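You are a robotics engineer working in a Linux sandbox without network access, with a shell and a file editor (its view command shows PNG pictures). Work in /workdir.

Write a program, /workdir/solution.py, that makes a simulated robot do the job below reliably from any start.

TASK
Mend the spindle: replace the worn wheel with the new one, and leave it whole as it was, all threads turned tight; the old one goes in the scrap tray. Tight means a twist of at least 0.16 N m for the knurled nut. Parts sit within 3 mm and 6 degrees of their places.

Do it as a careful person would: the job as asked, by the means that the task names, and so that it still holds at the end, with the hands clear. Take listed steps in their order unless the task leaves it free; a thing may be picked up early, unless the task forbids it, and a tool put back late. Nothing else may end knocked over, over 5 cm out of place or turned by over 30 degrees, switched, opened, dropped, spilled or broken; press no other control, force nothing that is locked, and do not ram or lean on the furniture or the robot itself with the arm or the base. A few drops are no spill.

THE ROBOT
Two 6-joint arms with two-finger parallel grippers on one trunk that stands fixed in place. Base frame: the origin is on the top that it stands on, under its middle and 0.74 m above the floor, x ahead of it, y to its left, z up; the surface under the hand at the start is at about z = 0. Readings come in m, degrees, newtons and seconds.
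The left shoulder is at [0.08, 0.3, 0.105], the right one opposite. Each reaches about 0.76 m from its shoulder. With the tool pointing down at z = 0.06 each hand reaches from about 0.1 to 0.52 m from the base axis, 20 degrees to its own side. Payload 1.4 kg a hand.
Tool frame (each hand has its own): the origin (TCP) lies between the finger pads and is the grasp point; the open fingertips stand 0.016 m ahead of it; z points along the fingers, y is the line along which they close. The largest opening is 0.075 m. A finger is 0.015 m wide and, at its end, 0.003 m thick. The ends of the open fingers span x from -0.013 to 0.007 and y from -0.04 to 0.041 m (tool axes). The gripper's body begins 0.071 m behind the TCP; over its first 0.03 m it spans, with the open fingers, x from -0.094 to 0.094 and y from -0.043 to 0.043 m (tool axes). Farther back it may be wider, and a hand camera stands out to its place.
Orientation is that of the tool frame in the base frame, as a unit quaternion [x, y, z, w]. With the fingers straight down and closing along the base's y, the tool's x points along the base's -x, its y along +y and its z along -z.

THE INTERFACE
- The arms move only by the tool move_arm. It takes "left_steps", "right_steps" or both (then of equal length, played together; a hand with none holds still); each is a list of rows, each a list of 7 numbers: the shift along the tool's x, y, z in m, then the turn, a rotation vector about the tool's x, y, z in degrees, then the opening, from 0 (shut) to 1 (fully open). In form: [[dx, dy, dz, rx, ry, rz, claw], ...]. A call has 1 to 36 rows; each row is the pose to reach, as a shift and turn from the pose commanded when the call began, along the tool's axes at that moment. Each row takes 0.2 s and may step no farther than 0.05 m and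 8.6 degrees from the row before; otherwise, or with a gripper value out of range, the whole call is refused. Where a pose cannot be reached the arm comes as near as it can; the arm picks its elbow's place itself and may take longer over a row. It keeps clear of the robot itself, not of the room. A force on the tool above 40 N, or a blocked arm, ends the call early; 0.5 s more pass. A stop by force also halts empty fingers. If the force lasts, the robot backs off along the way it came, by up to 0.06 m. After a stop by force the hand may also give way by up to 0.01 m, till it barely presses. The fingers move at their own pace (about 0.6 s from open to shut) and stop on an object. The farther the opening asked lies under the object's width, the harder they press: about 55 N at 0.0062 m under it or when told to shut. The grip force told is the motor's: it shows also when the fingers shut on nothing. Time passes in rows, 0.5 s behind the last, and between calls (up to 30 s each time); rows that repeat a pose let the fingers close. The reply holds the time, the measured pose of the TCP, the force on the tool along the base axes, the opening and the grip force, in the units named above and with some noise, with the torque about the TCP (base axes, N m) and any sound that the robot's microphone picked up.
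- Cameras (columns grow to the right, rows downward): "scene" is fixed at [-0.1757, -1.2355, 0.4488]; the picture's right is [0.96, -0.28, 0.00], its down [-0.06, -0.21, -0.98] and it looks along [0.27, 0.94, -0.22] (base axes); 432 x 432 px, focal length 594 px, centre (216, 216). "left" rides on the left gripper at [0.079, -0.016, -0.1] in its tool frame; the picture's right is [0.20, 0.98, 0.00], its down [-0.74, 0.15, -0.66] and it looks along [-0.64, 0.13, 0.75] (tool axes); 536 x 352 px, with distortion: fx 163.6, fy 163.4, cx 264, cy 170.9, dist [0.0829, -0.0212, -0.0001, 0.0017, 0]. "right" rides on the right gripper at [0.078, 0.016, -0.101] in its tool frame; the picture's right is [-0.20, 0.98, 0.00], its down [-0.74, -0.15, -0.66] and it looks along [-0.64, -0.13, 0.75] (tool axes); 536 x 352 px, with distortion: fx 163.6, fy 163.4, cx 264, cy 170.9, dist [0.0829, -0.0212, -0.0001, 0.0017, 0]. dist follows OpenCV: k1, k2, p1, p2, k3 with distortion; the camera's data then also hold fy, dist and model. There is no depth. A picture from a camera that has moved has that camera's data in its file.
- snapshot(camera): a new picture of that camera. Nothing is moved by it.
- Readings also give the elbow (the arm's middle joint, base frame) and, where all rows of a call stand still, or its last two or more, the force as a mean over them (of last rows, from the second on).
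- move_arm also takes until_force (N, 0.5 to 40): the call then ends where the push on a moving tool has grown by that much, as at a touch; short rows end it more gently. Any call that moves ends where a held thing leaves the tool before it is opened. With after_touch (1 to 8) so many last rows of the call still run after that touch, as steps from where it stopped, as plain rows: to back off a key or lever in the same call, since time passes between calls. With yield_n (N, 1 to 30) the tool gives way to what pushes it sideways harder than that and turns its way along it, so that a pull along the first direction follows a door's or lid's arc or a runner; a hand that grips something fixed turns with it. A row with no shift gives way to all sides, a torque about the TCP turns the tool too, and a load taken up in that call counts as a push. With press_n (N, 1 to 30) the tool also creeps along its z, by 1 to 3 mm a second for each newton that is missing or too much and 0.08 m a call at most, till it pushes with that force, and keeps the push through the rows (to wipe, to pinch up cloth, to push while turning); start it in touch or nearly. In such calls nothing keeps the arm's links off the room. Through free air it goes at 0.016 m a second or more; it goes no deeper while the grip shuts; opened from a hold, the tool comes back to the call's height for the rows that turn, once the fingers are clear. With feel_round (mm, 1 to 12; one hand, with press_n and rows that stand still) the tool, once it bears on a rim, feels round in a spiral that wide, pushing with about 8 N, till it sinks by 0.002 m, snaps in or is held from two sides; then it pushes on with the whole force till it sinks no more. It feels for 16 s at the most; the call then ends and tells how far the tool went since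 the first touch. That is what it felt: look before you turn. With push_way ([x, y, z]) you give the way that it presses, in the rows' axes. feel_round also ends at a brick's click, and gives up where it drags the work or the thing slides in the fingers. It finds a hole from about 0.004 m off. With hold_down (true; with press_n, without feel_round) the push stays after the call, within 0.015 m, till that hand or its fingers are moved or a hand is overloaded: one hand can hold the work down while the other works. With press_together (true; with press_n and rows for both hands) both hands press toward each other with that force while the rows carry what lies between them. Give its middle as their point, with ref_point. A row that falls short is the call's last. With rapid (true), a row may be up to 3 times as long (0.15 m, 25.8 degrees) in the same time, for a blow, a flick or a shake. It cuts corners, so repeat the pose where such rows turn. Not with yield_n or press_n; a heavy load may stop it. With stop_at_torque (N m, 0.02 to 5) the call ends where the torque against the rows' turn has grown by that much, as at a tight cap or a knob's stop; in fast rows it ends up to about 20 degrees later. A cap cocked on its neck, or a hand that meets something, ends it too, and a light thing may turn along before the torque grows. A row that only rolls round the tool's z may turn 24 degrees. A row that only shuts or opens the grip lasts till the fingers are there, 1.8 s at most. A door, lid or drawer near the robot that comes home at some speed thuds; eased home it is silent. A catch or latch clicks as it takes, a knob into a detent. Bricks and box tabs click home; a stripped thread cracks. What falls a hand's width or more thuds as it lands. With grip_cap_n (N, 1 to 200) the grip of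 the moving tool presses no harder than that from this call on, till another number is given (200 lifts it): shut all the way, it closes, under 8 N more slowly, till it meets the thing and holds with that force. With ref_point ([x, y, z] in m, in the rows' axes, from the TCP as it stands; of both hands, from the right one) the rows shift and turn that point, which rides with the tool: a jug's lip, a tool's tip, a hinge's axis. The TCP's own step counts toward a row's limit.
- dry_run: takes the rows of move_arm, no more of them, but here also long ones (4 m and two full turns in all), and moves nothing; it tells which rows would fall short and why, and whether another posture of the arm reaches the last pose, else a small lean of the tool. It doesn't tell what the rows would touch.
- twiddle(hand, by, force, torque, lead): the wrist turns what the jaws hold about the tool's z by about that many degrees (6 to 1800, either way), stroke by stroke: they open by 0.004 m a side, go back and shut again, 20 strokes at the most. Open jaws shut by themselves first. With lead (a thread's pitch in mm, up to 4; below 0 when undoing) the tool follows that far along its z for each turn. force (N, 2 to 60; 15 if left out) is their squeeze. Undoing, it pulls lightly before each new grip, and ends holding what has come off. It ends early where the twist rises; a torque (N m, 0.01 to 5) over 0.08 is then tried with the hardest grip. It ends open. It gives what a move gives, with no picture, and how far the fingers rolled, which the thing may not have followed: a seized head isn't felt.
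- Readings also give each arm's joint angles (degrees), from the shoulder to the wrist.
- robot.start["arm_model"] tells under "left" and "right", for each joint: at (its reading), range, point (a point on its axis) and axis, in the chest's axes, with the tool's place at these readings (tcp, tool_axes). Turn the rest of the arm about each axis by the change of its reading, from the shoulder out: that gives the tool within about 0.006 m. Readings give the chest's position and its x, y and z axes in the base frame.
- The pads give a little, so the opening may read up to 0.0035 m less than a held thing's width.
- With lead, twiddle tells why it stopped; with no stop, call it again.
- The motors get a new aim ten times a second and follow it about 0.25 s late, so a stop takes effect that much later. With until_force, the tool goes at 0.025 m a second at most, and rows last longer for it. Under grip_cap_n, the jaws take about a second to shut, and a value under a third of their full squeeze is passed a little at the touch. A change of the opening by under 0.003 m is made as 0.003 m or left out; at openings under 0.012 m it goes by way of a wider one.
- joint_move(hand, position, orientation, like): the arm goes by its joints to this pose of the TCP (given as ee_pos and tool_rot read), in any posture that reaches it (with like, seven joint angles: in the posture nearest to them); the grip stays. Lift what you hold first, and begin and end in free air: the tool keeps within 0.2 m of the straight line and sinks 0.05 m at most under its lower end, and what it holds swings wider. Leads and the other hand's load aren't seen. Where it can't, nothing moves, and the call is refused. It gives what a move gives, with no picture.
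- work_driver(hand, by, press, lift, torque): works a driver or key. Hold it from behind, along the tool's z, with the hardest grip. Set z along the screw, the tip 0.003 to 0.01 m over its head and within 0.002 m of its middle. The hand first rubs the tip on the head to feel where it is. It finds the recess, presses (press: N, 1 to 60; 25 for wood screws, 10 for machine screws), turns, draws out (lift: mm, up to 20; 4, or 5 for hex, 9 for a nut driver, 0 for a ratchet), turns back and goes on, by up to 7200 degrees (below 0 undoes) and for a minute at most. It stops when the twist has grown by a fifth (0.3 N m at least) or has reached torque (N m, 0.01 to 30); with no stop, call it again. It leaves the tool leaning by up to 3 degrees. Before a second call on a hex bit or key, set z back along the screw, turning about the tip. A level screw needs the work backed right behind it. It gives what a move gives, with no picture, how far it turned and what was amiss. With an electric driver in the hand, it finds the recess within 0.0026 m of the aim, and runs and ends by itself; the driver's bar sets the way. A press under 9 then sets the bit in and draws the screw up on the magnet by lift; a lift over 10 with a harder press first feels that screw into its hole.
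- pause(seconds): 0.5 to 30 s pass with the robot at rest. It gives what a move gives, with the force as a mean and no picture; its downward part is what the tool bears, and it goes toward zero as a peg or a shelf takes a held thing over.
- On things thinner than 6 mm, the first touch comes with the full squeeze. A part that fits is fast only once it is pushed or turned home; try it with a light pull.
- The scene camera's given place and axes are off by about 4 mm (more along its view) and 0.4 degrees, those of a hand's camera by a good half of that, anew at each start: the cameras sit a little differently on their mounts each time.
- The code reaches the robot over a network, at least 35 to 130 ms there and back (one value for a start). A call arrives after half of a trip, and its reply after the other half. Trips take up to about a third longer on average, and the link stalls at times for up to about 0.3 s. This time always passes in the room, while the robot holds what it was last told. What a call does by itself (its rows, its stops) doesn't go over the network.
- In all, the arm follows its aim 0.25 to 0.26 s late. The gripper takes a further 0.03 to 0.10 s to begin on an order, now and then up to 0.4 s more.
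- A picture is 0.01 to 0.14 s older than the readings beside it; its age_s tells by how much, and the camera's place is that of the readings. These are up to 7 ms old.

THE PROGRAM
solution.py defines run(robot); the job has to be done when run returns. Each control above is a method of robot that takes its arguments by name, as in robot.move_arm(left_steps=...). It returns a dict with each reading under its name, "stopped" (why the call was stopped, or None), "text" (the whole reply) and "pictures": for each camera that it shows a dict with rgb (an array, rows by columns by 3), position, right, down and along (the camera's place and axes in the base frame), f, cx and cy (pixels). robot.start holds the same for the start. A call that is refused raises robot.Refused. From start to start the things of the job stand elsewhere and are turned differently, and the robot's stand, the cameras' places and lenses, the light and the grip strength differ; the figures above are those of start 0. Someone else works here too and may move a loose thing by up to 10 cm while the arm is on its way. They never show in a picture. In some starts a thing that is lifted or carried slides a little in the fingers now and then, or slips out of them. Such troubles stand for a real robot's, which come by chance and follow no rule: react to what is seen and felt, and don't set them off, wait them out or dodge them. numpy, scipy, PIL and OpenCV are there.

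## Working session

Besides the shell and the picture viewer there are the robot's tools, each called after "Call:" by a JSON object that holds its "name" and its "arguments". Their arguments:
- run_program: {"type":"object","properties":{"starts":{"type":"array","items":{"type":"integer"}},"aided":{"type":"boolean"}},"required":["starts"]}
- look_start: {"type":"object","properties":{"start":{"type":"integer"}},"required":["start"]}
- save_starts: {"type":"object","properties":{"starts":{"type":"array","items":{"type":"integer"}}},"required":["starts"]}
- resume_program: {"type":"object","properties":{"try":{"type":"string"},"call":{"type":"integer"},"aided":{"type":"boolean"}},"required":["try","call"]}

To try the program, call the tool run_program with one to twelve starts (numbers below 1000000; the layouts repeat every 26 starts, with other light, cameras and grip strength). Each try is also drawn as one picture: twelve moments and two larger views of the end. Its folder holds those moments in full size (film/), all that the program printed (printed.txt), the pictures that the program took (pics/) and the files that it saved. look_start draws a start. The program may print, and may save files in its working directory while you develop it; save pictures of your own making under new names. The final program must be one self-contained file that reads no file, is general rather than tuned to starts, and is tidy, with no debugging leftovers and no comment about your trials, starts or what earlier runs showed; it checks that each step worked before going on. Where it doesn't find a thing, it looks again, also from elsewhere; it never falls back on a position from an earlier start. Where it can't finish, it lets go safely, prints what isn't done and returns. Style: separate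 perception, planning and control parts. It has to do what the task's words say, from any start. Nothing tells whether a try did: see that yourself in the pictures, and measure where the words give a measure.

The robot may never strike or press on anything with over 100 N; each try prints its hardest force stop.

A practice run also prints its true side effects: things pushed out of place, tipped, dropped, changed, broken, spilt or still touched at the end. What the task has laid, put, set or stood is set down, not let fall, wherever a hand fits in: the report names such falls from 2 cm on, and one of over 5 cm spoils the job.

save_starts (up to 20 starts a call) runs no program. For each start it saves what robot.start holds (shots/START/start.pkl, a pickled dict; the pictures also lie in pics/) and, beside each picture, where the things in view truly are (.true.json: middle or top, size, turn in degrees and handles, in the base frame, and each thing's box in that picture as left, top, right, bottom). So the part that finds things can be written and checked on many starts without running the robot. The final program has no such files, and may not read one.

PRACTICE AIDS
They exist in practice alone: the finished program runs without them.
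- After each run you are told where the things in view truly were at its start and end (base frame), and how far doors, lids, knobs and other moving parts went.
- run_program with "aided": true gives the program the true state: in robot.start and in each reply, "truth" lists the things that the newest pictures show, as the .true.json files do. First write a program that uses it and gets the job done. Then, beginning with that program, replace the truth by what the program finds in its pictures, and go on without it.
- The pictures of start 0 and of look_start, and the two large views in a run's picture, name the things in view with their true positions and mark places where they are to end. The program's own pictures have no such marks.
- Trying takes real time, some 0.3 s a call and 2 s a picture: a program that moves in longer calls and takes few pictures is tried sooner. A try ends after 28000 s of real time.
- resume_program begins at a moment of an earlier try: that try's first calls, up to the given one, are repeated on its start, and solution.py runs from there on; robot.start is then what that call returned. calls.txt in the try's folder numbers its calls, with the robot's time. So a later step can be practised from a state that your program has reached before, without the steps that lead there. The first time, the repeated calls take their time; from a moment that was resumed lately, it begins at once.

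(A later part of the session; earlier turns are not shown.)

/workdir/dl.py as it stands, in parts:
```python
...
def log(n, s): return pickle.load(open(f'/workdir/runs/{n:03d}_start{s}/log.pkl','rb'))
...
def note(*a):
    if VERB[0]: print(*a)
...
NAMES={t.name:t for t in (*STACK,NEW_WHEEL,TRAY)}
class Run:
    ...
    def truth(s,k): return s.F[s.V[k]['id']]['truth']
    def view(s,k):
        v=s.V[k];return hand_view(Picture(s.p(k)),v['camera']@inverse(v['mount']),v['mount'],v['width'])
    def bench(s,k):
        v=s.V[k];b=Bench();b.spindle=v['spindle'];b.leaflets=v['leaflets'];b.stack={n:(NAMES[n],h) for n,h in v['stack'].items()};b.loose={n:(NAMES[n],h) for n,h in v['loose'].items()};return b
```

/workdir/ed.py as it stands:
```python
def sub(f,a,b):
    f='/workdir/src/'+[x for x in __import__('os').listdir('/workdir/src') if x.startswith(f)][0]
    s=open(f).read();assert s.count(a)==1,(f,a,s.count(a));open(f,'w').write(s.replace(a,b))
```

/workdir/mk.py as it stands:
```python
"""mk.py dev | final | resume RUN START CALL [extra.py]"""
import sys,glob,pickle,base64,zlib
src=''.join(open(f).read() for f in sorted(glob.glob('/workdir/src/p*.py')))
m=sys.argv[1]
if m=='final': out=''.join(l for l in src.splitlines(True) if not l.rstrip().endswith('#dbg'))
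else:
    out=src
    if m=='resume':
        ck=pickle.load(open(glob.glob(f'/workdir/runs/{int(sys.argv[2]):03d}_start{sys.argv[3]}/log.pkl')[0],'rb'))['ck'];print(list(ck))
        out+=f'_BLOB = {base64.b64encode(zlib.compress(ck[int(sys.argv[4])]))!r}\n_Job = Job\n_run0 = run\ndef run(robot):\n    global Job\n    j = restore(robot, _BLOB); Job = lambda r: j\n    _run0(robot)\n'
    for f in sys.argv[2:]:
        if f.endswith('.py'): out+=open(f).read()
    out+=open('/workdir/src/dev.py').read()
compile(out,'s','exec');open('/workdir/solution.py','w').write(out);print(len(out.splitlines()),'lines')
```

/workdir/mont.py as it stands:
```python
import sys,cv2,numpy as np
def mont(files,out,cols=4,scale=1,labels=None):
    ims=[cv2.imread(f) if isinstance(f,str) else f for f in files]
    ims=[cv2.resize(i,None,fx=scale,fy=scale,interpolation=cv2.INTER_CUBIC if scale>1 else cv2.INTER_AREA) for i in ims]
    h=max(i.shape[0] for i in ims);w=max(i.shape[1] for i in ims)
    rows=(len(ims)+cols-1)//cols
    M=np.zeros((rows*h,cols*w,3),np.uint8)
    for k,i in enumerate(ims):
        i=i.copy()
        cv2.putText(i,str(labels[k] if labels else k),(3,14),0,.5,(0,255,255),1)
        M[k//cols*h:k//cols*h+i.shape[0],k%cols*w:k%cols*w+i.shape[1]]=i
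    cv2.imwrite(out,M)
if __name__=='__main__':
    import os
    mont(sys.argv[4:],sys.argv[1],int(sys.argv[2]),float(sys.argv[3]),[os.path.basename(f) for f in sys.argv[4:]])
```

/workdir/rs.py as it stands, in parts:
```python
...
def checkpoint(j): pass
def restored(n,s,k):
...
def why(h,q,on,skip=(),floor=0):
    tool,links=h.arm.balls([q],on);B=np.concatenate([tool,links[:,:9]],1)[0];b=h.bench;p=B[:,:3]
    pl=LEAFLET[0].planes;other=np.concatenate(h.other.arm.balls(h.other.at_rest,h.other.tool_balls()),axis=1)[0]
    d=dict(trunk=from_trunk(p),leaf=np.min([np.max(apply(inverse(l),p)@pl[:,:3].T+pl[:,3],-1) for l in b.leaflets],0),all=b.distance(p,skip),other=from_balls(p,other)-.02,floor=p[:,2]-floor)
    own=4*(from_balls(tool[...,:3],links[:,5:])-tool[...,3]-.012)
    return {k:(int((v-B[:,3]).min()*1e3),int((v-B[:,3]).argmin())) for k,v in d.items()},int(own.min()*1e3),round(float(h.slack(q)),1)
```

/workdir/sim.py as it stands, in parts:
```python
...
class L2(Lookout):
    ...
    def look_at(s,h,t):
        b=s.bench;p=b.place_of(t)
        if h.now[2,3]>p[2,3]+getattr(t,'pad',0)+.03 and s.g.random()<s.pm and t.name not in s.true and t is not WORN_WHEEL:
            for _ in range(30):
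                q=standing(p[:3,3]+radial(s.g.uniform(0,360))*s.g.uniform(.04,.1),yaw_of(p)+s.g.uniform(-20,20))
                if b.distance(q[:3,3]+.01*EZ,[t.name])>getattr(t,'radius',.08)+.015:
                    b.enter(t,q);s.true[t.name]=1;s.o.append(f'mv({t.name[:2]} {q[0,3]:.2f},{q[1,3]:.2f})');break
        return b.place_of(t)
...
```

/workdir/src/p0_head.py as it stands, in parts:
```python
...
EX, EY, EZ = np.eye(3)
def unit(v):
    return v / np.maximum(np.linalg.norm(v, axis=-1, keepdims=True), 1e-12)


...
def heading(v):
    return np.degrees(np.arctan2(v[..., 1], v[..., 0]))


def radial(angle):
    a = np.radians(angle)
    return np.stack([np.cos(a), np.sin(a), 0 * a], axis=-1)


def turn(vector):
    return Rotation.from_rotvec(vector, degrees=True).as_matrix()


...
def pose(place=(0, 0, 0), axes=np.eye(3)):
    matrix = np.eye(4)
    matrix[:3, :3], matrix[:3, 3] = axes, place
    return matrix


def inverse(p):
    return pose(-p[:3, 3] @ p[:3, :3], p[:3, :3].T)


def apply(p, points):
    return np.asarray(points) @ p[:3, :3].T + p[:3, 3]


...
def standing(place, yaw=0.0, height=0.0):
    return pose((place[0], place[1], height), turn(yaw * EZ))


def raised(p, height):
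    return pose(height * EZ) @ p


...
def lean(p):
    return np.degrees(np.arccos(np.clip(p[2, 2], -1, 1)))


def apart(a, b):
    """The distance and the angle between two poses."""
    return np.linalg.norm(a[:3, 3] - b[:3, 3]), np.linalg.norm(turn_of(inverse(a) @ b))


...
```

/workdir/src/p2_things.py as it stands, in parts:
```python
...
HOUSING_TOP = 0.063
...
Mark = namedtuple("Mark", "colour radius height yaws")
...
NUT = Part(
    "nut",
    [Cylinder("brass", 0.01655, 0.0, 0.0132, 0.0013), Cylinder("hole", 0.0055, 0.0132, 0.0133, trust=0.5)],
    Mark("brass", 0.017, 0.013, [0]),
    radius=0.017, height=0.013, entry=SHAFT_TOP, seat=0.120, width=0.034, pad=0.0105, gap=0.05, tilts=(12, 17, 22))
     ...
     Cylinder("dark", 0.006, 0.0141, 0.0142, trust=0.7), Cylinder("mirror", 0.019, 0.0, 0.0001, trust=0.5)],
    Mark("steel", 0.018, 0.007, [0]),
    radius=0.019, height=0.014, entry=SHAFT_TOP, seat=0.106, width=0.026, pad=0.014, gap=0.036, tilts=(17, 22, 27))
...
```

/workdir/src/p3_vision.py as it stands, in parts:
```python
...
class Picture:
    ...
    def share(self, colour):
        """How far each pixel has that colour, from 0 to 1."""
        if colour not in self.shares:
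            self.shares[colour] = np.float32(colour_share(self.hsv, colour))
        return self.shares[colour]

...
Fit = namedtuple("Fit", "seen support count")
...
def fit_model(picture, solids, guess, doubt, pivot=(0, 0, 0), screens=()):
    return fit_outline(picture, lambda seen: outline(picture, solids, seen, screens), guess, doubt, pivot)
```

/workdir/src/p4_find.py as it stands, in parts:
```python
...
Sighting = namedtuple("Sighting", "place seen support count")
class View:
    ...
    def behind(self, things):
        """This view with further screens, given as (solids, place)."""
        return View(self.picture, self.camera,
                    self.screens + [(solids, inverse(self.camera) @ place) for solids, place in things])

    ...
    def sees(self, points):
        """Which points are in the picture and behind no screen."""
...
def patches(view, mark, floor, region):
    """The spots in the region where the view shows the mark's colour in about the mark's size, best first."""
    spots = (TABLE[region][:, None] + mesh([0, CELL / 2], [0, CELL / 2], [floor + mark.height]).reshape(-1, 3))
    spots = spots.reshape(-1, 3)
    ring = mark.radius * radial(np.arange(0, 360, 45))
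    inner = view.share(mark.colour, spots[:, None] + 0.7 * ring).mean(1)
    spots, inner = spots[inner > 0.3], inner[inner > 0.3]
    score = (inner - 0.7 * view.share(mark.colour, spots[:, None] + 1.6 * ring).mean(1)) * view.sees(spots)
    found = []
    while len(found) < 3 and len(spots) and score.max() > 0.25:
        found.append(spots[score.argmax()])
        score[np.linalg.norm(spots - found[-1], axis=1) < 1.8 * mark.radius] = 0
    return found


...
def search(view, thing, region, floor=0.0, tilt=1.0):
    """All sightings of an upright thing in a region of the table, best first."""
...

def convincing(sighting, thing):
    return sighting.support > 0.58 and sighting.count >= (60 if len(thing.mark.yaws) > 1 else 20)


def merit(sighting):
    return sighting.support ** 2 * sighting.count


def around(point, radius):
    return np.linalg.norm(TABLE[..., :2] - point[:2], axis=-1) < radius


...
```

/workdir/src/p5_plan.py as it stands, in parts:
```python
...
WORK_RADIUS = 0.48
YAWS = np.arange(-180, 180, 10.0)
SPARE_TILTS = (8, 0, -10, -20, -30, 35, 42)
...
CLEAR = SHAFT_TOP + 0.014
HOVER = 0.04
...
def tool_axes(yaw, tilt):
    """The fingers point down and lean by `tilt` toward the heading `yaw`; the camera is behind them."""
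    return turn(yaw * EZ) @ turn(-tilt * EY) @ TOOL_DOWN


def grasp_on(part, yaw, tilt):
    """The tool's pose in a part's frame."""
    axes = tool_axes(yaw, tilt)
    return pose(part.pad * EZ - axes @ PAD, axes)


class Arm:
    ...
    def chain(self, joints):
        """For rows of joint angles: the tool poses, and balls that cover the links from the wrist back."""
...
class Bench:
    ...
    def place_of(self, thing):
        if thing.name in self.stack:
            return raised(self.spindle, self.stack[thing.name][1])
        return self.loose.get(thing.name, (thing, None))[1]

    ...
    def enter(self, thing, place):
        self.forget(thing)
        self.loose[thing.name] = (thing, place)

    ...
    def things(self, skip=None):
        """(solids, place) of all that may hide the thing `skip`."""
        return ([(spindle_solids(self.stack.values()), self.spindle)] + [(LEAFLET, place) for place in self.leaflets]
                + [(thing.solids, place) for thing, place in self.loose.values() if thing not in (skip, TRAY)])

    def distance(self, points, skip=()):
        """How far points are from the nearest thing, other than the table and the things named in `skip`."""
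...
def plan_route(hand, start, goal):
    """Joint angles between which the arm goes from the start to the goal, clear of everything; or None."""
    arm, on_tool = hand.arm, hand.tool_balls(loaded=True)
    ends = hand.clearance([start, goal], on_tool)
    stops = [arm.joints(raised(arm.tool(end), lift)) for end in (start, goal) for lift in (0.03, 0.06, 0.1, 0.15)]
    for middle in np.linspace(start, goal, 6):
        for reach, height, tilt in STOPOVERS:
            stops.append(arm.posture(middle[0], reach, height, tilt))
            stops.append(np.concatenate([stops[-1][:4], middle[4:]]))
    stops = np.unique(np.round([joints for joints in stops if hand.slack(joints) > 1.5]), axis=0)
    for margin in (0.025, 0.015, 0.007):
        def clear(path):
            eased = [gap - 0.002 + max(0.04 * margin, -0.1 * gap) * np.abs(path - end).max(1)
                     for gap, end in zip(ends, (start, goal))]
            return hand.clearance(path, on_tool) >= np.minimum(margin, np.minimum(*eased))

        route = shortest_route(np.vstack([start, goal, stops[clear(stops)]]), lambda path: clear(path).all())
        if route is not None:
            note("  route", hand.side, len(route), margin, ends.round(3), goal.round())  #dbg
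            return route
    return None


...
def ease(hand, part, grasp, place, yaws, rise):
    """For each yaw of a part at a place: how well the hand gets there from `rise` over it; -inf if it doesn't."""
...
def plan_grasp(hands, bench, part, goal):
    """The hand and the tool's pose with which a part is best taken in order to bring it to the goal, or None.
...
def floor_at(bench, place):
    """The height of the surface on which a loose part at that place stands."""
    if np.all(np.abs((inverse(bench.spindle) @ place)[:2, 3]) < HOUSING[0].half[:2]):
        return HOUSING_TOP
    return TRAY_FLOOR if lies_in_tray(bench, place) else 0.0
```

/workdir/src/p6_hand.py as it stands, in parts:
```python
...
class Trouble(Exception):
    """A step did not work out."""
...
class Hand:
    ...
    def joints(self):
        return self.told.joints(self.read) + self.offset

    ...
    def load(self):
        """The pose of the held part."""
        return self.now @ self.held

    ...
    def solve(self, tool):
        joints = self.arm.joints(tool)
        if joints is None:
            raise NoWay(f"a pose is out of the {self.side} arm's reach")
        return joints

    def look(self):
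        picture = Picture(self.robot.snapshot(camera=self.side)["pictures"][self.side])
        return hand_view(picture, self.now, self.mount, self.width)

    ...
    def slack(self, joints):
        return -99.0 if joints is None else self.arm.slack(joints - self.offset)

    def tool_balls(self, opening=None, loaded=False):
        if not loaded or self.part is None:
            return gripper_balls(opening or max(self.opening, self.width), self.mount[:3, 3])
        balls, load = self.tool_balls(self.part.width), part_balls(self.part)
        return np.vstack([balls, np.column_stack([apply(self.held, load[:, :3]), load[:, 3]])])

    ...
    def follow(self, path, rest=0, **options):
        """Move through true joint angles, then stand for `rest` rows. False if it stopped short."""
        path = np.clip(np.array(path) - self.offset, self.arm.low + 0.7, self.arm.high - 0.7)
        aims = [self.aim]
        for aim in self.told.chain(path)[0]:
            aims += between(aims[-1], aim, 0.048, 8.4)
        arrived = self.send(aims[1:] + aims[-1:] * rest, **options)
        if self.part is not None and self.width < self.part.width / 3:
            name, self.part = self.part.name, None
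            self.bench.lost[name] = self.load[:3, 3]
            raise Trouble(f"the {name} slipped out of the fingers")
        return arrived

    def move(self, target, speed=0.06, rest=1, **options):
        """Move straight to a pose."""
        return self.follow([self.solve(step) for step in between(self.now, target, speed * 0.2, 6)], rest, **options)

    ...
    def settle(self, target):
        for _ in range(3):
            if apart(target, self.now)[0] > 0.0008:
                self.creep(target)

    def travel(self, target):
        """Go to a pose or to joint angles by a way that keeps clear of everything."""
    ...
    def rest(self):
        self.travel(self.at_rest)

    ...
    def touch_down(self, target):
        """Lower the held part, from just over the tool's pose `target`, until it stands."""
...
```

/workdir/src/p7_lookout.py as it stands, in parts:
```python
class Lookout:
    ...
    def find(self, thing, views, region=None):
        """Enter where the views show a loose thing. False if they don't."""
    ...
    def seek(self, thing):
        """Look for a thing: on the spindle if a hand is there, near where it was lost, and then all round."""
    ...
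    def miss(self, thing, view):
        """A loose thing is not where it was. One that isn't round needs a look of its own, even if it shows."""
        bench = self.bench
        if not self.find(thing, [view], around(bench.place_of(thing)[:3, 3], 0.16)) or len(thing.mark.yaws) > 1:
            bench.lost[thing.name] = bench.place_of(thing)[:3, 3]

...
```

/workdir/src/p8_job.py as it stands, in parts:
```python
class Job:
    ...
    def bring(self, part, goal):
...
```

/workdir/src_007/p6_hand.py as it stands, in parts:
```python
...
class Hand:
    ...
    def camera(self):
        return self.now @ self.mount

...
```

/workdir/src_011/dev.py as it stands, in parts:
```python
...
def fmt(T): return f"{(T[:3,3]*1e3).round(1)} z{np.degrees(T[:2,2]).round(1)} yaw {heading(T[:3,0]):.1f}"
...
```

View /workdir/v/a.png

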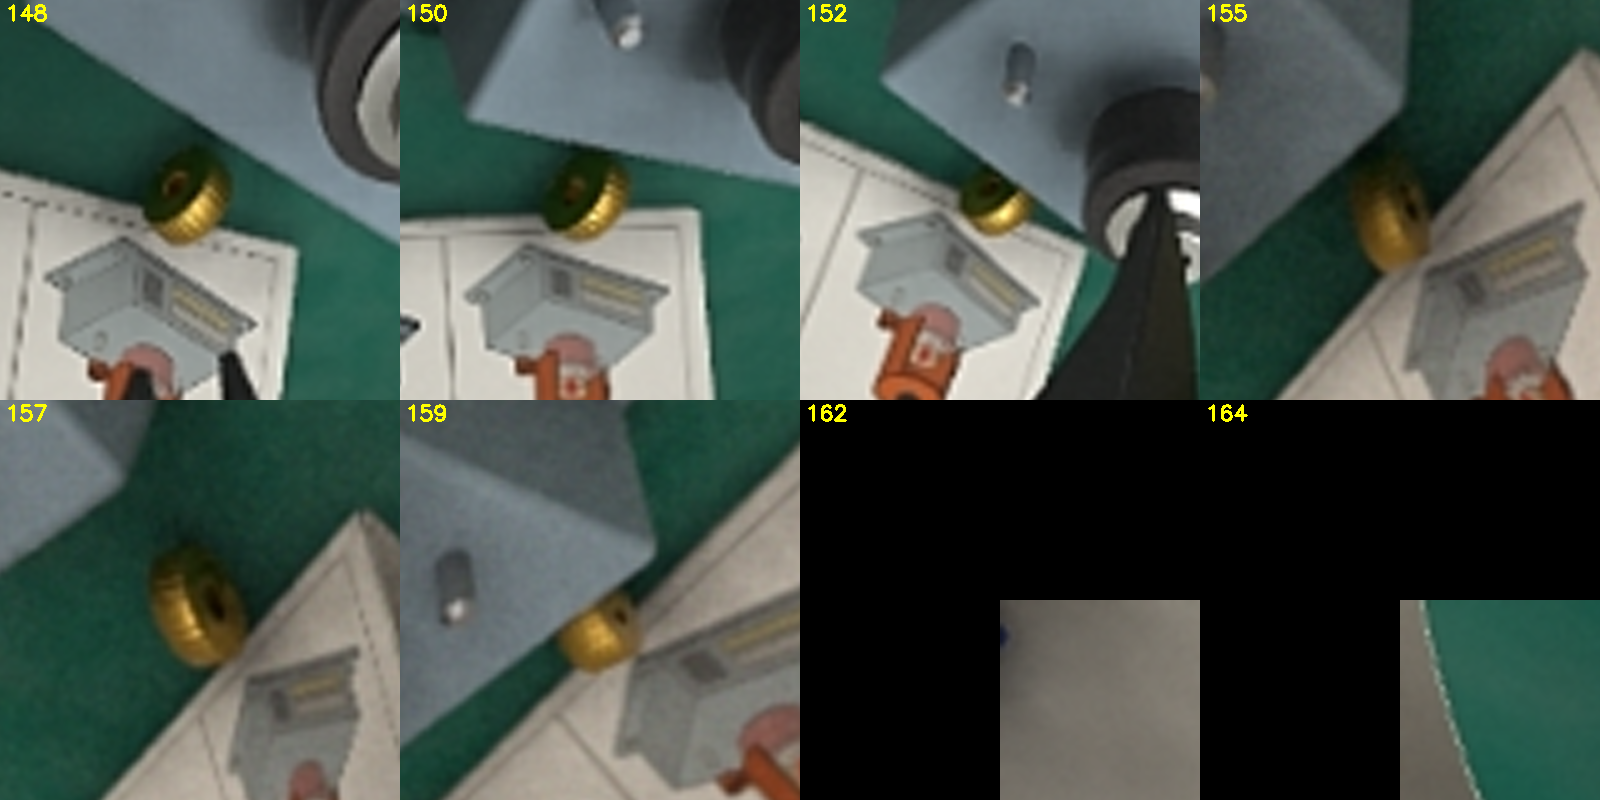

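```bash
cd /workdir && cat > f2.py <<'E'
from rs import *
j=restored(13,47,1);R=Run(13,47);b=j.bench;b2=R.bench(150);b.stack,b.loose=b2.stack,b2.loose
print(fmt(b.spindle),[fmt(l) for l in b.leaflets],{k:fmt(x[1]) for k,x in b.loose.items()})
pl=standing((.3166,-.0499));b.enter(NUT,pl)
for h in j.hands:
    for t in (-20,0,12,22,35):
        sc=ease(h,NUT,grasp_on(NUT,0,t),pl,YAWS,HOVER);print(h.side,t,[(int(y),round(float(s),1)) for y,s in zip(YAWS,sc) if np.isfinite(s)])
    for y in (-100,-80,80,100):
        for t in (0,17):
            q=h.arm.joints(pl@grasp_on(NUT,y,t))
            if q is not None: print(y,t,why(h,q,h.tool_balls(NUT.gap),['nut'],-.03),q.round())
E
OMP_NUM_THREADS=1 python3 f2.py
```

```text
[201.1 -73.1   0. ] z[0. 0.] yaw -0.6 ['[ 363.1 -196.7    0. ] z[0. 0.] yaw 14.0', '[ 364.9 -864.5    0. ] z[0. 0.] yaw 0.0', '[388.2 755.5   0. ] z[0. 0.] yaw 0.3'] {'tray': '[218.6 180.5   0. ] z[0. 0.] yaw 60.8', 'new wheel': '[ 175.8 -225.4    0. ] z[0. 0.] yaw 0.0', 'guard': '[ 238.9 -476.9   -0.7] z[0. 0.] yaw -109.7'}
left -20 []
left 0 []
left 12 []
left 22 []
left 35 []
-100 0 ({'trunk': (179, 34), 'leaf': (-10, 3), 'all': (-10, 3), 'other': (187, 16), 'floor': (32, 0)}, 495, 10.7) [-58.  47.  64.  69.   0.  42.]
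-100 17 ({'trunk': (201, 34), 'leaf': (-12, 7), 'all': (-12, 7), 'other': (209, 16), 'floor': (32, 0)}, 607, 16.0) [-53.  34.  85.  49. -12.  46.]
-80 0 ({'trunk': (181, 34), 'leaf': (-13, 3), 'all': (-13, 3), 'other': (199, 16), 'floor': (32, 0)}, 401, 9.7) [-56.  49.  60.  71.   0.  24.]
-80 17 ({'trunk': (202, 34), 'leaf': (-13, 3), 'all': (-13, 3), 'other': (212, 16), 'floor': (32, 1)}, 623, 16.6) [-53.  32.  88.  45.  -8.  26.]
80 0 ({'trunk': (209, 34), 'leaf': (-21, 10), 'all': (-21, 10), 'other': (211, 23), 'floor': (32, 0)}, 568, -9.5) [ -49.   32.   88.   59.   -0. -129.]
80 17 ({'trunk': (189, 34), 'leaf': (-11, 4), 'all': (-11, 4), 'other': (190, 23), 'floor': (32, 0)}, 476, -16.1) [ -55.   44.   68.   80.   12. -136.]
100 0 ({'trunk': (199, 17), 'leaf': (-13, 2), 'all': (-13, 2), 'other': (237, 23), 'floor': (32, 0)}, 572, -31.2) [ -51.   30.   91.   58.    0. -151.]
100 17 ({'trunk': (188, 34), 'leaf': (-13, 2), 'all': (-13, 2), 'other': (226, 23), 'floor': (32, 0)}, 456, -35.5) [ -54.   46.   65.   84.    7. -155.]
right -20 []
right 0 []
right 12 []
right 22 []
right 35 []
-100 0 ({'trunk': (215, 12), 'leaf': (-10, 3), 'all': (-10, 3), 'other': (310, 23), 'floor': (32, 1)}, 596, -26.5) [ 40.  15. 113.  52.   0. 140.]
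-100 17 ({'trunk': (216, 12), 'leaf': (-12, 7), 'all': (-12, 7), 'other': (293, 23), 'floor': (32, 1)}, 514, -33.0) [ 46.  27.  96.  72. -10. 147.]
-80 0 ({'trunk': (220, 12), 'leaf': (-13, 3), 'all': (-13, 3), 'other': (287, 23), 'floor': (32, 0)}, 593, -4.8) [ 39.  17. 110.  53.   0. 119.]
-80 17 ({'trunk': (212, 12), 'leaf': (-13, 3), 'all': (-13, 3), 'other': (263, 23), 'floor': (32, 1)}, 534, -13.5) [ 46.  25.  98.  67. -14. 127.]
80 0 ({'trunk': (215, 13), 'leaf': (-21, 10), 'all': (-21, 10), 'other': (276, 17), 'floor': (32, 0)}, 573, 17.7) [ 48.  29.  93.  58.   0. -32.]
80 17 ({'trunk': (215, 13), 'leaf': (-11, 4), 'all': (-11, 4), 'other': (293, 17), 'floor': (32, 0)}, 625, 22.1) [ 44.  16. 111.  39.  10. -35.]
100 0 ({'trunk': (199, 17), 'leaf': (-13, 2), 'all': (-13, 2), 'other': (270, 17), 'floor': (32, 0)}, 577, 18.5) [ 50.  27.  96.  57.   0. -50.]
100 17 ({'trunk': (204, 17), 'leaf': (-13, 2), 'all': (-13, 2), 'other': (293, 17), 'floor': (32, 0)}, 623, 21.5) [ 43.  18. 108.  45.  14. -55.]
```

```bash
cd /workdir && cp -r src src_013 && cat > e.py <<'E'
from ed import sub
sub('p5','''    stops = np.unique(np.round([joints for joints in stops if hand.slack(joints) > 1.5]), axis=0)
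''','''    stops = np.unique(np.round(hand.limited([joints for joints in stops if joints is not None], 2.5)), axis=0)
''')
sub('p6','''    def tool_balls(self, opening=None''','''    def limited(self, joints, slack):
        """Rows of joint angles, kept that far inside the joints' ranges."""
        return np.clip(joints, self.arm.low + self.offset + slack, self.arm.high + self.offset - slack)

    def tool_balls(self, opening=None''')
sub('p6','''        path = np.clip(np.array(path) - self.offset, self.arm.low + 0.7, self.arm.high - 0.7)
        aims = [self.aim]
        for aim in self.told.chain(path)[0]:''','''        aims = [self.aim]
        for aim in self.told.chain(self.limited(path, 0.7) - self.offset)[0]:''')
sub('p4','''    score = (inner - 0.7 * view.share(mark.colour, spots[:, None] + 1.6 * ring).mean(1)) * view.sees(spots)
''','''    score = inner - 0.7 * view.share(mark.colour, spots[:, None] + 1.6 * ring).mean(1)
    if mark.colour == "steel":
        # Steel hardly stands out from the housing or the paper, but the bore in it does.
        bore = view.share("dark", spots[:, None] + 0.004 * unit(ring)).mean(1)
        score += inner * (bore - 2 * view.share("dark", spots[:, None] + 0.7 * ring).mean(1))
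    score *= view.sees(spots)
''')
sub('p2','Mark("steel", 0.018, 0.007, [0])','Mark("steel", 0.015, 0.014, [0])')
sub('p4','''def convincing(sighting, thing):''','''def sight_fallen(view, part, spot, tip, floor):
    """Fit a part that lies on the floor with its middle near the spot, tipped by about the rotation vector `tip`."""
    middle = part.height / 2 * EZ
    fit = Fit(inverse(view.camera) @ pose(spot, turn(tip)) @ pose(-middle), 1.0, 0)
    for shift, angle in ((0.005, 12.0), (0.002, 8.0)):
        if fit.support > 0.3:
            fit = fit_model(view.picture, part.solids, fit.seen, [shift] * 3 + [angle, angle, 0.01], middle, view.screens)
    place = view.camera @ fit.seen
    spot = apply(place, middle)
    ray = spot - view.camera[:3, 3]
    return Sighting(pose(ray * (floor + half_height(part, place) - spot[2]) / ray[2]) @ place, *fit)


def search_fallen(view, part, region, floor):
    """The sightings of a round part that lies tipped in a region of the table."""
    tips = [angle * axis for angle in (40, 85) for axis in radial(np.arange(0, 360, 40))]
    found = [max((sight_fallen(view, part, spot, tip, floor) for tip in tips), key=merit)
             for spot in patches(view, part.mark._replace(radius=0.7 * part.radius, height=part.radius), floor, region)]
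    return [sighting for sighting in found if sighting.support > 0.7 and sighting.count >= 20]


def half_height(part, place):
    """How high over its lowest point the middle of a round part is."""
    return part.radius * np.linalg.norm(place[:2, 2]) + part.height / 2 * abs(place[2, 2])


def convincing(sighting, thing):''')
E
python3 e.py; cat > f4.py <<'E'
"""f4.py RUN START part calls... : upright and fallen searches"""
from dl import *
TN={"guard": "wheel guard", "nut": "knurled nut", "flange": "wheel flange"}
def probe(R,k,part,show=None):
    b=R.bench(k);v=R.view(k).behind(b.things(part));t=R.truth(k).get(TN.get(part.name,part.name))
    region=around(b.spindle[:3,3],WORK_RADIUS);fl=((0.,region),(HOUSING_TOP,region&around(b.spindle[:3,3],.09)));t0=time.time()
    up=[s for f,c in fl for s in search(v,part,c,f) if abs(f-floor_at(b,s.place))<.015]
    fa=[s for f,c in fl for s in search_fallen(v,part,c,f) if abs(f-floor_at(b,s.place))<.015]
    d=lambda S:[(tuple(int(x) for x in apply(s.place,part.height/2*EZ)*1e3),int(lean(s.place)),int(heading(s.place[:3,2])),round(float(s.support),2),s.count) for s in sorted(S,key=merit)[::-1][:2]]
    print(k,t and (t['centre'],t['tilt']),'up',d(up),'fallen',d(fa),f'{time.time()-t0:.1f}s')
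if __name__=='__main__':
    R=Run(int(sys.argv[1]),int(sys.argv[2]))
    for k in R.V:
        if int(sys.argv[4])<=k<=int(sys.argv[5]): probe(R,k,NAMES[sys.argv[3]])
E
export OMP_NUM_THREADS=1; python3 f4.py 13 47 nut 146 202 & python3 f4.py 13 18 flange 164 229 > o2; wait; cat o2
```

```text
148 ([0.31, -0.051, 0.017], 90) up [] fallen [((310, -57, 17), 89, 75, 1.0, 32)] 5.4s
150 ([0.31, -0.051, 0.017], 90) up [] fallen [((309, -59, 17), 51, -135, 0.87, 33)] 5.4s
152 ([0.31, -0.051, 0.017], 90) up [] fallen [] 4.9s
155 ([0.31, -0.051, 0.017], 90) up [] fallen [((310, -55, 17), 90, -104, 0.9, 28), ((310, -55, 17), 93, -102, 0.93, 26)] 4.0s
157 ([0.31, -0.051, 0.017], 90) up [] fallen [((310, -53, 17), 89, 77, 0.9, 36), ((310, -53, 17), 88, 78, 0.86, 35)] 2.8s
159 ([0.31, -0.051, 0.017], 90) up [] fallen [] 2.8s
162 ([0.31, -0.051, 0.017], 90) up [] fallen [] 0.1s
164 ([0.31, -0.051, 0.017], 90) up [] fallen [] 0.1s
166 ([0.31, -0.051, 0.017], 90) up [] fallen [] 0.3s
168 ([0.31, -0.051, 0.017], 90) up [] fallen [((306, -59, 17), 93, 71, 1.0, 21), ((306, -59, 17), 89, 74, 1.0, 21)] 3.1s
170 ([0.31, -0.051, 0.017], 90) up [] fallen [((307, -57, 17), 88, 79, 1.0, 21)] 5.3s
172 ([0.31, -0.051, 0.017], 90) up [] fallen [((313, -55, 17), 89, 71, 0.88, 21)] 4.0s
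174 ([0.31, -0.051, 0.017], 90) up [] fallen [] 5.1s
176 ([0.31, -0.051, 0.017], 90) up [] fallen [] 5.2s
178 ([0.31, -0.051, 0.017], 90) up [] fallen [] 5.2s
181 ([0.31, -0.051, 0.017], 90) up [] fallen [] 0.1s
183 ([0.31, -0.051, 0.017], 90) up [] fallen [] 0.1s
185 ([0.31, -0.051, 0.017], 90) up [] fallen [] 2.8s
187 ([0.31, -0.051, 0.017], 90) up [] fallen [] 3.0s
189 ([0.31, -0.051, 0.017], 90) up [] fallen [((305, -49, 17), 90, 80, 0.95, 24), ((305, -49, 17), 90, 72, 0.89, 24)] 3.1s
191 ([0.31, -0.051, 0.017], 90) up [] fallen [] 3.8s
193 ([0.31, -0.051, 0.017], 90) up [] fallen [] 4.0s
195 ([0.31, -0.051, 0.017], 90) up [] fallen [] 3.8s
197 ([0.31, -0.051, 0.017], 90) up [] fallen [] 3.2s
201 ([0.31, -0.051, 0.017], 90) up [((316, -49, 6), 0, 0, 0.64, 25)] fallen [((309, -56, 17), 88, 75, 1.0, 32), ((309, -56, 17), 91, 74, 1.0, 32)] 4.9s
166 ([0.241, 0.07, 0.071], 0) up [((243, 70, 70), 0, 0, 0.84, 48)] fallen [] 6.6s
168 ([0.241, 0.07, 0.071], 0) up [] fallen [] 5.8s
170 ([0.241, 0.07, 0.071], 0) up [] fallen [] 5.7s
173 ([0.241, 0.07, 0.071], 0) up [((239, 73, 70), 0, 0, 0.84, 32)] fallen [((238, 73, 70), 2, -89, 0.88, 31)] 6.3s
175 ([0.241, 0.07, 0.071], 0) up [((241, 72, 70), 0, 0, 0.77, 42)] fallen [((241, 72, 70), 0, -86, 0.77, 42)] 6.7s
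177 ([0.241, 0.07, 0.071], 0) up [] fallen [] 6.7s
180 ([0.241, 0.07, 0.071], 0) up [((242, 69, 70), 0, 0, 0.82, 46)] fallen [((242, 69, 70), 0, 114, 0.82, 45)] 6.4s
182 ([0.241, 0.07, 0.071], 0) up [] fallen [] 6.3s
184 ([0.241, 0.07, 0.071], 0) up [] fallen [] 6.9s
187 ([0.241, 0.07, 0.071], 0) up [((240, 73, 70), 0, 0, 0.78, 27)] fallen [((239, 73, 70), 2, -55, 0.85, 29)] 6.5s
189 ([0.241, 0.07, 0.071], 0) up [((241, 71, 70), 0, 0, 0.9, 36)] fallen [((240, 70, 70), 1, 108, 0.87, 38), ((238, 68, 72), 7, 94, 0.81, 32)] 6.8s
191 ([0.241, 0.07, 0.071], 0) up [] fallen [] 6.0s
194 ([0.241, 0.07, 0.071], 0) up [] fallen [] 0.1s
196 ([0.241, 0.07, 0.071], 0) up [] fallen [] 1.5s
198 ([0.241, 0.07, 0.071], 0) up [] fallen [] 2.7s
200 ([0.241, 0.07, 0.071], 0) up [] fallen [] 5.4s
202 ([0.241, 0.07, 0.071], 0) up [] fallen [] 5.7s
204 ([0.241, 0.07, 0.071], 0) up [((244, 69, 70), 0, 0, 0.61, 27)] fallen [] 4.8s
206 ([0.241, 0.07, 0.071], 0) up [] fallen [] 4.3s
208 ([0.241, 0.07, 0.071], 0) up [] fallen [] 4.4s
210 ([0.241, 0.07, 0.071], 0) up [] fallen [] 4.3s
213 ([0.241, 0.07, 0.071], 0) up [] fallen [] 0.1s
215 ([0.241, 0.07, 0.071], 0) up [] fallen [] 0.7s
217 ([0.241, 0.07, 0.071], 0) up [] fallen [] 2.1s
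219 ([0.241, 0.07, 0.071], 0) up [] fallen [] 2.9s
221 ([0.241, 0.07, 0.071], 0) up [] fallen [] 4.7s
223 ([0.241, 0.07, 0.071], 0) up [] fallen [] 4.1s
225 ([0.241, 0.07, 0.071], 0) up [] fallen [] 4.6s
227 ([0.241, 0.07, 0.071], 0) up [] fallen [] 5.3s
229 ([0.241, 0.07, 0.071], 0) up [] fallen [] 4.7s
```

```bash
cd /workdir && cat > e.py <<'E'
from ed import sub
sub('p2','''def part_balls(part):''','''def half_height(part, place):
    """How high the middle of a round part is over its lowest point, if it is turned as in the pose `place`."""
    return part.radius * np.linalg.norm(place[:2, 2]) + part.height / 2 * abs(place[2, 2])


def is_tipped(place):
    return lean(place) > 18


def top_of(part, place):
    """Where a fingertip from above bears on a round part that lies there."""
    middle = apply(place, part.height / 2 * EZ)
    return middle + EZ / max(np.linalg.norm(place[:2, 2]) / part.radius, 2 * abs(place[2, 2]) / part.height)


def part_balls(part):''')
sub('p4','''def half_height(part, place):
    """How high over its lowest point the middle of a round part is."""
    return part.radius * np.linalg.norm(place[:2, 2]) + part.height / 2 * abs(place[2, 2])


''','')
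sub('p4','''    return sighting.support ** 2 * sighting.count
''','''    return sighting.support ** 2 * sighting.count


def likelihood(sighting):
    """The merit, given that a part mostly lies flat, else stands on its rim, and only seldom leans on something."""
    return merit(sighting) * np.interp(lean(sighting.place), (0, 20, 75, 90, 105), (1, 0.6, 0.6, 0.85, 0.6))
''')
sub('p4','for tip in tips), key=merit)','for tip in tips), key=likelihood)')
sub('p5','''    tilts = part.tilts if part.name in bench.stack else part.tilts + SPARE_TILTS
''','''    if is_tipped(bench.place_of(part)):
        return None
    tilts = part.tilts if part.name in bench.stack else part.tilts + SPARE_TILTS
''')
sub('p5','''def parking_spots(hand, bench, part):''','''def plan_draw(hands, bench, part):
    """The hand, its pose with the fingertips on a fallen part, and the way to draw that into the open; or None.

    A tipped part is drawn along its axis, which lays it on a face.
    """
    place, plans = bench.place_of(part), []
    top = top_of(part, place)
    ways = DRAW * radial(heading(place[:3, 2]) + np.arange(0, 360, 180 if is_tipped(place) else 30))
    for way in ways:
        room = bench.distance(top - 0.005 * EZ + np.outer((0.5, 1, 1.5), way), [part.name]) - part.radius
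        if room.min() < -0.004 or floor_at(bench, pose(top + 1.5 * way)) != floor_at(bench, pose(top)):
            continue
        for hand, tilt in product(hands, (0, 15, -15, 30)):
            tip = pose(axes=tool_axes(0, tilt)) @ pose(-FINGERTIP)
            scores = np.minimum(*(ease(hand, part._replace(gap=0.002), tip, pose(end), YAWS, HOVER)
                                  for end in (top, top + way)))
            if np.isfinite(scores.max()):
                plans.append((scores.max() + 50 * room.mean(), hand, standing(top, YAWS[scores.argmax()], top[2]) @ tip, way))
    return max(plans, key=lambda plan: plan[0])[1:] if plans else None


def parking_spots(hand, bench, part):''')
sub('p5','''TRAY_HOVER = 0.055
''','''TRAY_HOVER = 0.055
DRAW = 0.04
''')
sub('p2','''PAD = np.array([-0.001, 0.0, 0.008])
''','''PAD = np.array([-0.001, 0.0, 0.008])
FINGERTIP = np.array([0.001, 0.0, 0.016])
''')
sub('p0','''from functools import cached_property
''','''from functools import cached_property
from itertools import product
''')
sub('p6','''        """Lower the held part, from just over the tool's pose `target`, until it stands."""''','''        """Lower the tool, from just over the pose `target`, until it or the held part bears on something."""''')
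sub('p6','''f"the {self.part.name} did not come to stand"''','''f"the {self.side} hand felt nothing under it"''')
sub('p7','''    def find(self, thing, views, region=None):
        """Enter where the views show a loose thing. False if they don't."""
        bench = self.bench
''','''    def find(self, thing, views, region=None, known=()):
        """Enter where the views show a loose thing, given the sightings `known`. False if they don't show it."""
        def sightings(method):
            return [sighting for view, (floor, cells) in product(views, floors)
                    for sighting in method(view, thing, cells, floor)
                    if abs(floor - floor_at(bench, sighting.place)) < 0.015]

        bench = self.bench
''')
sub('p7','''        found = [sighting for view in views for floor, cells in floors for sighting in search(view, thing, cells, floor)
                 if abs(sighting.place[2, 3] - floor_at(bench, sighting.place)) < 0.015]
        if found:
            bench.enter(thing, max(found, key=merit).place)
''','''        found = [*known, *sightings(search)]
        if is_round(thing) and all(sighting.support < CERTAIN for sighting in found):
            found += sightings(search_fallen)
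        if found:
            bench.enter(thing, max(found, key=likelihood).place)
''')
sub('p7','sorted(found, key=merit)[::-1][:2]','sorted(found, key=likelihood)[::-1][:2]')
sub('p7','or len(thing.mark.yaws) > 1:','or not is_round(thing):')
sub('p4','scale * 10 if len(thing.mark.yaws) > 1 else 0.01]','0.01 if is_round(thing) else scale * 10]')
sub('p4','(60 if len(thing.mark.yaws) > 1 else 20)','(20 if is_round(thing) else 60)')
sub('p4','''    return [sighting for sighting in found if sighting.support > 0.7 and sighting.count >= 20]''','''    return [sighting for sighting in found if convincing(sighting, part, CERTAIN)]''')
sub('p4','''def convincing(sighting, thing):
    return sighting.support > 0.58 and''','''def convincing(sighting, thing, least=0.58):
    return sighting.support > least and''')
sub('p4','''Sighting = namedtuple("Sighting", "place seen support count")
''','''Sighting = namedtuple("Sighting", "place seen support count")
CERTAIN = 0.74
''')
sub('p2','''def is_tipped(place):''','''def is_round(thing):
    return len(thing.mark.yaws) == 1


def is_tipped(place):''')
sub('p7','''        if convincing(sighting, thing):
            bench.enter(thing, sighting.place)
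        else:
''','''        expected = apart(sighting.place, guess)[0] < 0.006 and not is_tipped(place)
        if convincing(sighting, thing, CERTAIN if is_round(thing) else 0.58) and not is_tipped(place):
            bench.enter(thing, sighting.place)
        elif is_round(thing) and convincing(sighting, thing, 0.45 if expected else 0.58):
            self.find(thing, [view], around(place[:3, 3], 0.05), [sighting])
        else:
''')
sub('p8','''        for _ in range(3):
            place, plan = self.bench.place_of(part), plan_grasp(self.hands, self.bench, part, goal)
            if plan is None:
                raise Trouble(f"no hand gets at the {part.name}")
            hand, tool = plan
            self.hand = hand
            hand.other.rest()
            hand.opening = part.gap
            hand.travel(raised(tool, max(HOVER, CLEAR + 0.02 - tool[2, 3] if part.name in self.bench.stack else 0)))
''','''        for _ in range(3):
            place, plan = self.bench.place_of(part), plan_grasp(self.hands, self.bench, part, goal)
            if plan is None:
                self.draw_out(part)
                continue
            hand, tool = plan
            rise = max(HOVER, CLEAR + 0.02 - tool[2, 3] if part.name in self.bench.stack else 0)
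            self.bring_in(hand, raised(tool, rise), part.gap)
''')
sub('p8','''    def park(self):''','''    def bring_in(self, hand, tool, opening):
        self.hand = hand
        hand.other.rest()
        hand.opening = opening
        hand.travel(tool)

    def draw_out(self, part):
        """With the fingertips on its top, draw a fallen part out of a corner or from its rim onto a face."""
        plan = plan_draw(self.hands, self.bench, part) if is_round(part) and part.name in self.bench.loose else None
        if plan is None:
            raise Trouble(f"no hand gets at the {part.name}")
        (hand, tool, way), top = plan, top_of(part, self.bench.place_of(part))
        self.bring_in(hand, raised(tool, HOVER), 0.002)
        tool = pose(top_of(part, self.lookout.look_at(hand, part)) - top) @ tool
        note("DRAW", hand.side, fmt(tool), way)  #dbg
        if apart(raised(tool, HOVER), hand.now)[0] < 0.012:
            hand.settle(raised(tool, 0.01))
            hand.touch_down(tool)
            hand.follow([hand.solve(pose(share * way - 0.005 * EZ) @ hand.now) for share in np.linspace(0, 1, 12)], 1)
            hand.move(raised(hand.now, HOVER))
            self.lookout.miss(part, self.lookout.look(hand))
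        if part.name in self.bench.lost:
            self.lookout.seek(part)

    def park(self):''')
sub('p8','''                note("STEP", part.name, goal)  #dbg
''','''                checkpoint(self); note("STEP", part.name, goal)  #dbg
''')
sub('p8','''            checkpoint(self)  #dbg
            self.bring''','''            self.bring''')
sub('dev','bare=b.bare, stack=','bare=b.bare, lost=b.lost, stack=')
sub('dev','''    for h, s in zip(j.hands, d["hands"]):''','''    b.lost = d.get("lost", {})
    for h, s in zip(j.hands, d["hands"]):''')
E
python3 e.py; sed -i 's/    for h,x in zip(j.hands,d\[.hands.\]):/    b.lost=d.get("lost",{})\n&/' rs.py
cat > ckfix.py <<'E'
"""make a checkpoint after a slip in an old run: ckfix.py RUN START CALL part"""
from dl import *
n,s,k=map(int,sys.argv[1:4]);f=f'runs/{n:03d}_start{s}/log.pkl';L=pickle.load(open(f,'rb'));d=pickle.loads(L['ck'][max(c for c in L['ck'] if c<k)])
d['stack'].pop(sys.argv[4]);r={a:b for a,b in L['log'][k]['r'].items() if a not in('pictures','truth')};side='left' if 'left_steps' in L['log'][k]['kw'] else 'right';d['hand']=side
for h in d['hands']:
    last=next(e for e in L['log'][k::-1] if h['side']+'_steps' in e['kw'])
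    if last['n']>max(c for c in L['ck'] if c<k):
        h['reply']={a:b for a,b in last['r'].items() if a not in('pictures','truth')};h['aim']=pose(h['reply'][h['side']+'_ee_pos'],Rotation.from_quat(h['reply'][h['side']+'_tool_rot']).as_matrix())
    if h['side']==side: h['opening']=.02
d['lost']={sys.argv[4]:np.array(r[side+'_ee_pos'])};L['ck'][k]=pickle.dumps(d);pickle.dump(L,open(f,'wb'))
E
python3 ckfix.py 13 47 145 nut; python3 ckfix.py 13 18 163 flange; python3 mk.py resume 13 47 145
```

```text
[24, 47, 145]
2010 lines
```

Call:
{"name": "resume_program", "arguments": {"try": "013_start47", "call": 145, "aided": true}}

```text
start 47: the program ran to its end; ended at 324 s after 10 calls; force stops 0; side effects: none; picture: runs/014_start47/film.png
truly, at the start (base frame, m): new wheel middle [0.178, -0.221, 0.016], turned 87.0 degrees; wheel flange middle [0.2, -0.07, 0.113], turned -90.0 degrees; wheel guard middle [0.2, -0.07, 0.117], turned -90.0 degrees; worn wheel middle [0.2, -0.07, 0.09], turned -90.0 degrees; scrap top [0.217, 0.181, 0.004], turned -119.0 degrees; leaflet middle [0.46, -0.167, 0.133], turned -74.0 degrees; scrap tray middle [0.217, 0.181, 0.015], turned -119.0 degrees; lid knob middle [0.15, 0.52, 0.01], turned -90.0 degrees; guide pillar middle [0.099, -0.595, 0.053], turned -90.0 degrees; die spring middle [0.245, -0.665, 0.015], turned -90.0 degrees; die bush middle [0.18, -0.65, 0.011], turned -90.0 degrees; guide pillar middle [0.051, -0.595, 0.053], turned -90.0 degrees; tumbler lid middle [0.22, 0.665, 0.011], turned -90.0 degrees; bowl nut middle [0.035, 0.52, 0.014], turned -90.0 degrees
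truly, at the end (base frame, m): new wheel middle [0.178, -0.221, 0.016], turned 87.0 degrees; wheel flange middle [0.2, -0.07, 0.113], turned -88.0 degrees; wheel guard middle [0.247, -0.473, 0.053], turned 161.0 degrees; knurled nut middle [0.31, -0.051, 0.017], turned -14.0 degrees; worn wheel middle [0.2, -0.07, 0.09], turned -88.0 degrees; leaflet middle [0.462, -0.167, 0.133], turned -75.0 degrees; scrap tray middle [0.217, 0.181, 0.015], turned -119.0 degrees; guide pillar middle [0.099, -0.595, 0.053], turned -90.0 degrees; guide pillar middle [0.051, -0.595, 0.053], turned -90.0 degrees; punch middle [0.099, -0.64, 0.034], turned -90.0 degrees; die bush middle [0.18, -0.65, 0.011], turned -90.0 degrees; die spring middle [0.245, -0.665, 0.015], turned -90.0 degrees; punch middle [0.051, -0.64, 0.034], turned -90.0 degrees; white tool block middle [0.075, -0.67, 0.013], turned -90.0 degrees
h_down
    note("  down", round(height, 3), fmt(self.load), self.reply[self.side + "_wrist_force"])  #dbg
                                         ^^^^^^^^^
  File "solution.py", line 1288, in load
    return self.now @ self.held
           ~~~~~~~~~^~~~~~~~~~~
ValueError: matmul: Input operand 1 does not have enough dimensions (has 0, gufunc core with signature (n?,k),(k,m?)->(n?,m?) requires 1)
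```

```bash
cd /workdir && python3 - <<'E'
from ed import sub
sub('p6','round(height, 3), fmt(self.load),','round(height, 3), fmt(self.load if self.part else self.now),')
E
cat > x_one.py <<'E'
def _one(s): s.bring(*s.to_do[0])
_Job.mend = _one
E
python3 - <<'E'
import pickle
L=pickle.load(open('/workdir/runs/013_start47/log.pkl','rb'))['log'];last=None
for e in L:
    for t in e['r'].get('truth',[]):
        if t['name']=='leaflet' and (t['centre'],t['yaw'])!=last: last=(t['centre'],t['yaw']);print(e['n'],last)
E
python3 mk.py resume 13 47 145 x_one.py
```

```text
0 ([0.46, -0.167, 0.133], -74.0)
145 ([0.462, -0.167, 0.133], -75.0)
[24, 47, 145]
2012 lines
```

Call:
{"name": "resume_program", "arguments": {"try": "013_start47", "call": 145, "aided": true}}

```text
start 47: the program ran to its end; ended at 455 s after 84 calls; force stops 0; side effects: none; picture: runs/015_start47/film.png
truly, at the start (base frame, m): new wheel middle [0.178, -0.221, 0.016], turned 87.0 degrees; wheel flange middle [0.2, -0.07, 0.113], turned -90.0 degrees; wheel guard middle [0.2, -0.07, 0.117], turned -90.0 degrees; worn wheel middle [0.2, -0.07, 0.09], turned -90.0 degrees; scrap top [0.217, 0.181, 0.004], turned -119.0 degrees; leaflet middle [0.46, -0.167, 0.133], turned -74.0 degrees; scrap tray middle [0.217, 0.181, 0.015], turned -119.0 degrees; lid knob middle [0.15, 0.52, 0.01], turned -90.0 degrees; guide pillar middle [0.099, -0.595, 0.053], turned -90.0 degrees; die spring middle [0.245, -0.665, 0.015], turned -90.0 degrees; die bush middle [0.18, -0.65, 0.011], turned -90.0 degrees; guide pillar middle [0.051, -0.595, 0.053], turned -90.0 degrees; tumbler lid middle [0.22, 0.665, 0.011], turned -90.0 degrees; bowl nut middle [0.035, 0.52, 0.014], turned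 -90.0 degrees
truly, at the end (base frame, m): new wheel middle [0.178, -0.221, 0.016], turned 87.0 degrees; wheel flange middle [0.2, -0.07, 0.113], turned -88.0 degrees; wheel guard middle [0.247, -0.473, 0.053], turned 161.0 degrees; knurled nut middle [0.318, -0.365, 0.007], turned -91.0 degrees; worn wheel middle [0.2, -0.07, 0.09], turned -88.0 degrees; scrap top [0.217, 0.181, 0.004], turned -119.0 degrees; lid knob middle [0.15, 0.52, 0.01], turned -90.0 degrees; guide pillar middle [0.099, -0.595, 0.053], turned -90.0 degrees; bowl nut middle [0.035, 0.52, 0.014], turned -90.0 degrees; guide pillar middle [0.051, -0.595, 0.053], turned -90.0 degrees; punch middle [0.099, -0.64, 0.034], turned -90.0 degrees; thick washer middle [0.035, 0.585, 0.017], turned -90.0 degrees; die bush middle [0.18, -0.65, 0.011], turned -90.0 degrees; tumbler lid middle [0.22, 0.665, 0.011], turned -90.0 degrees; die spring middle [0.245, -0.665, 0.015], turned -90.0 degrees; coil spring middle [0.035, 0.63, 0.027], turned -90.0 degrees
Trying again: the fingers did not get round the nut.
The new wheel is on, the nut is tight, the guard is back and the worn wheel lies in the scrap tray.
```

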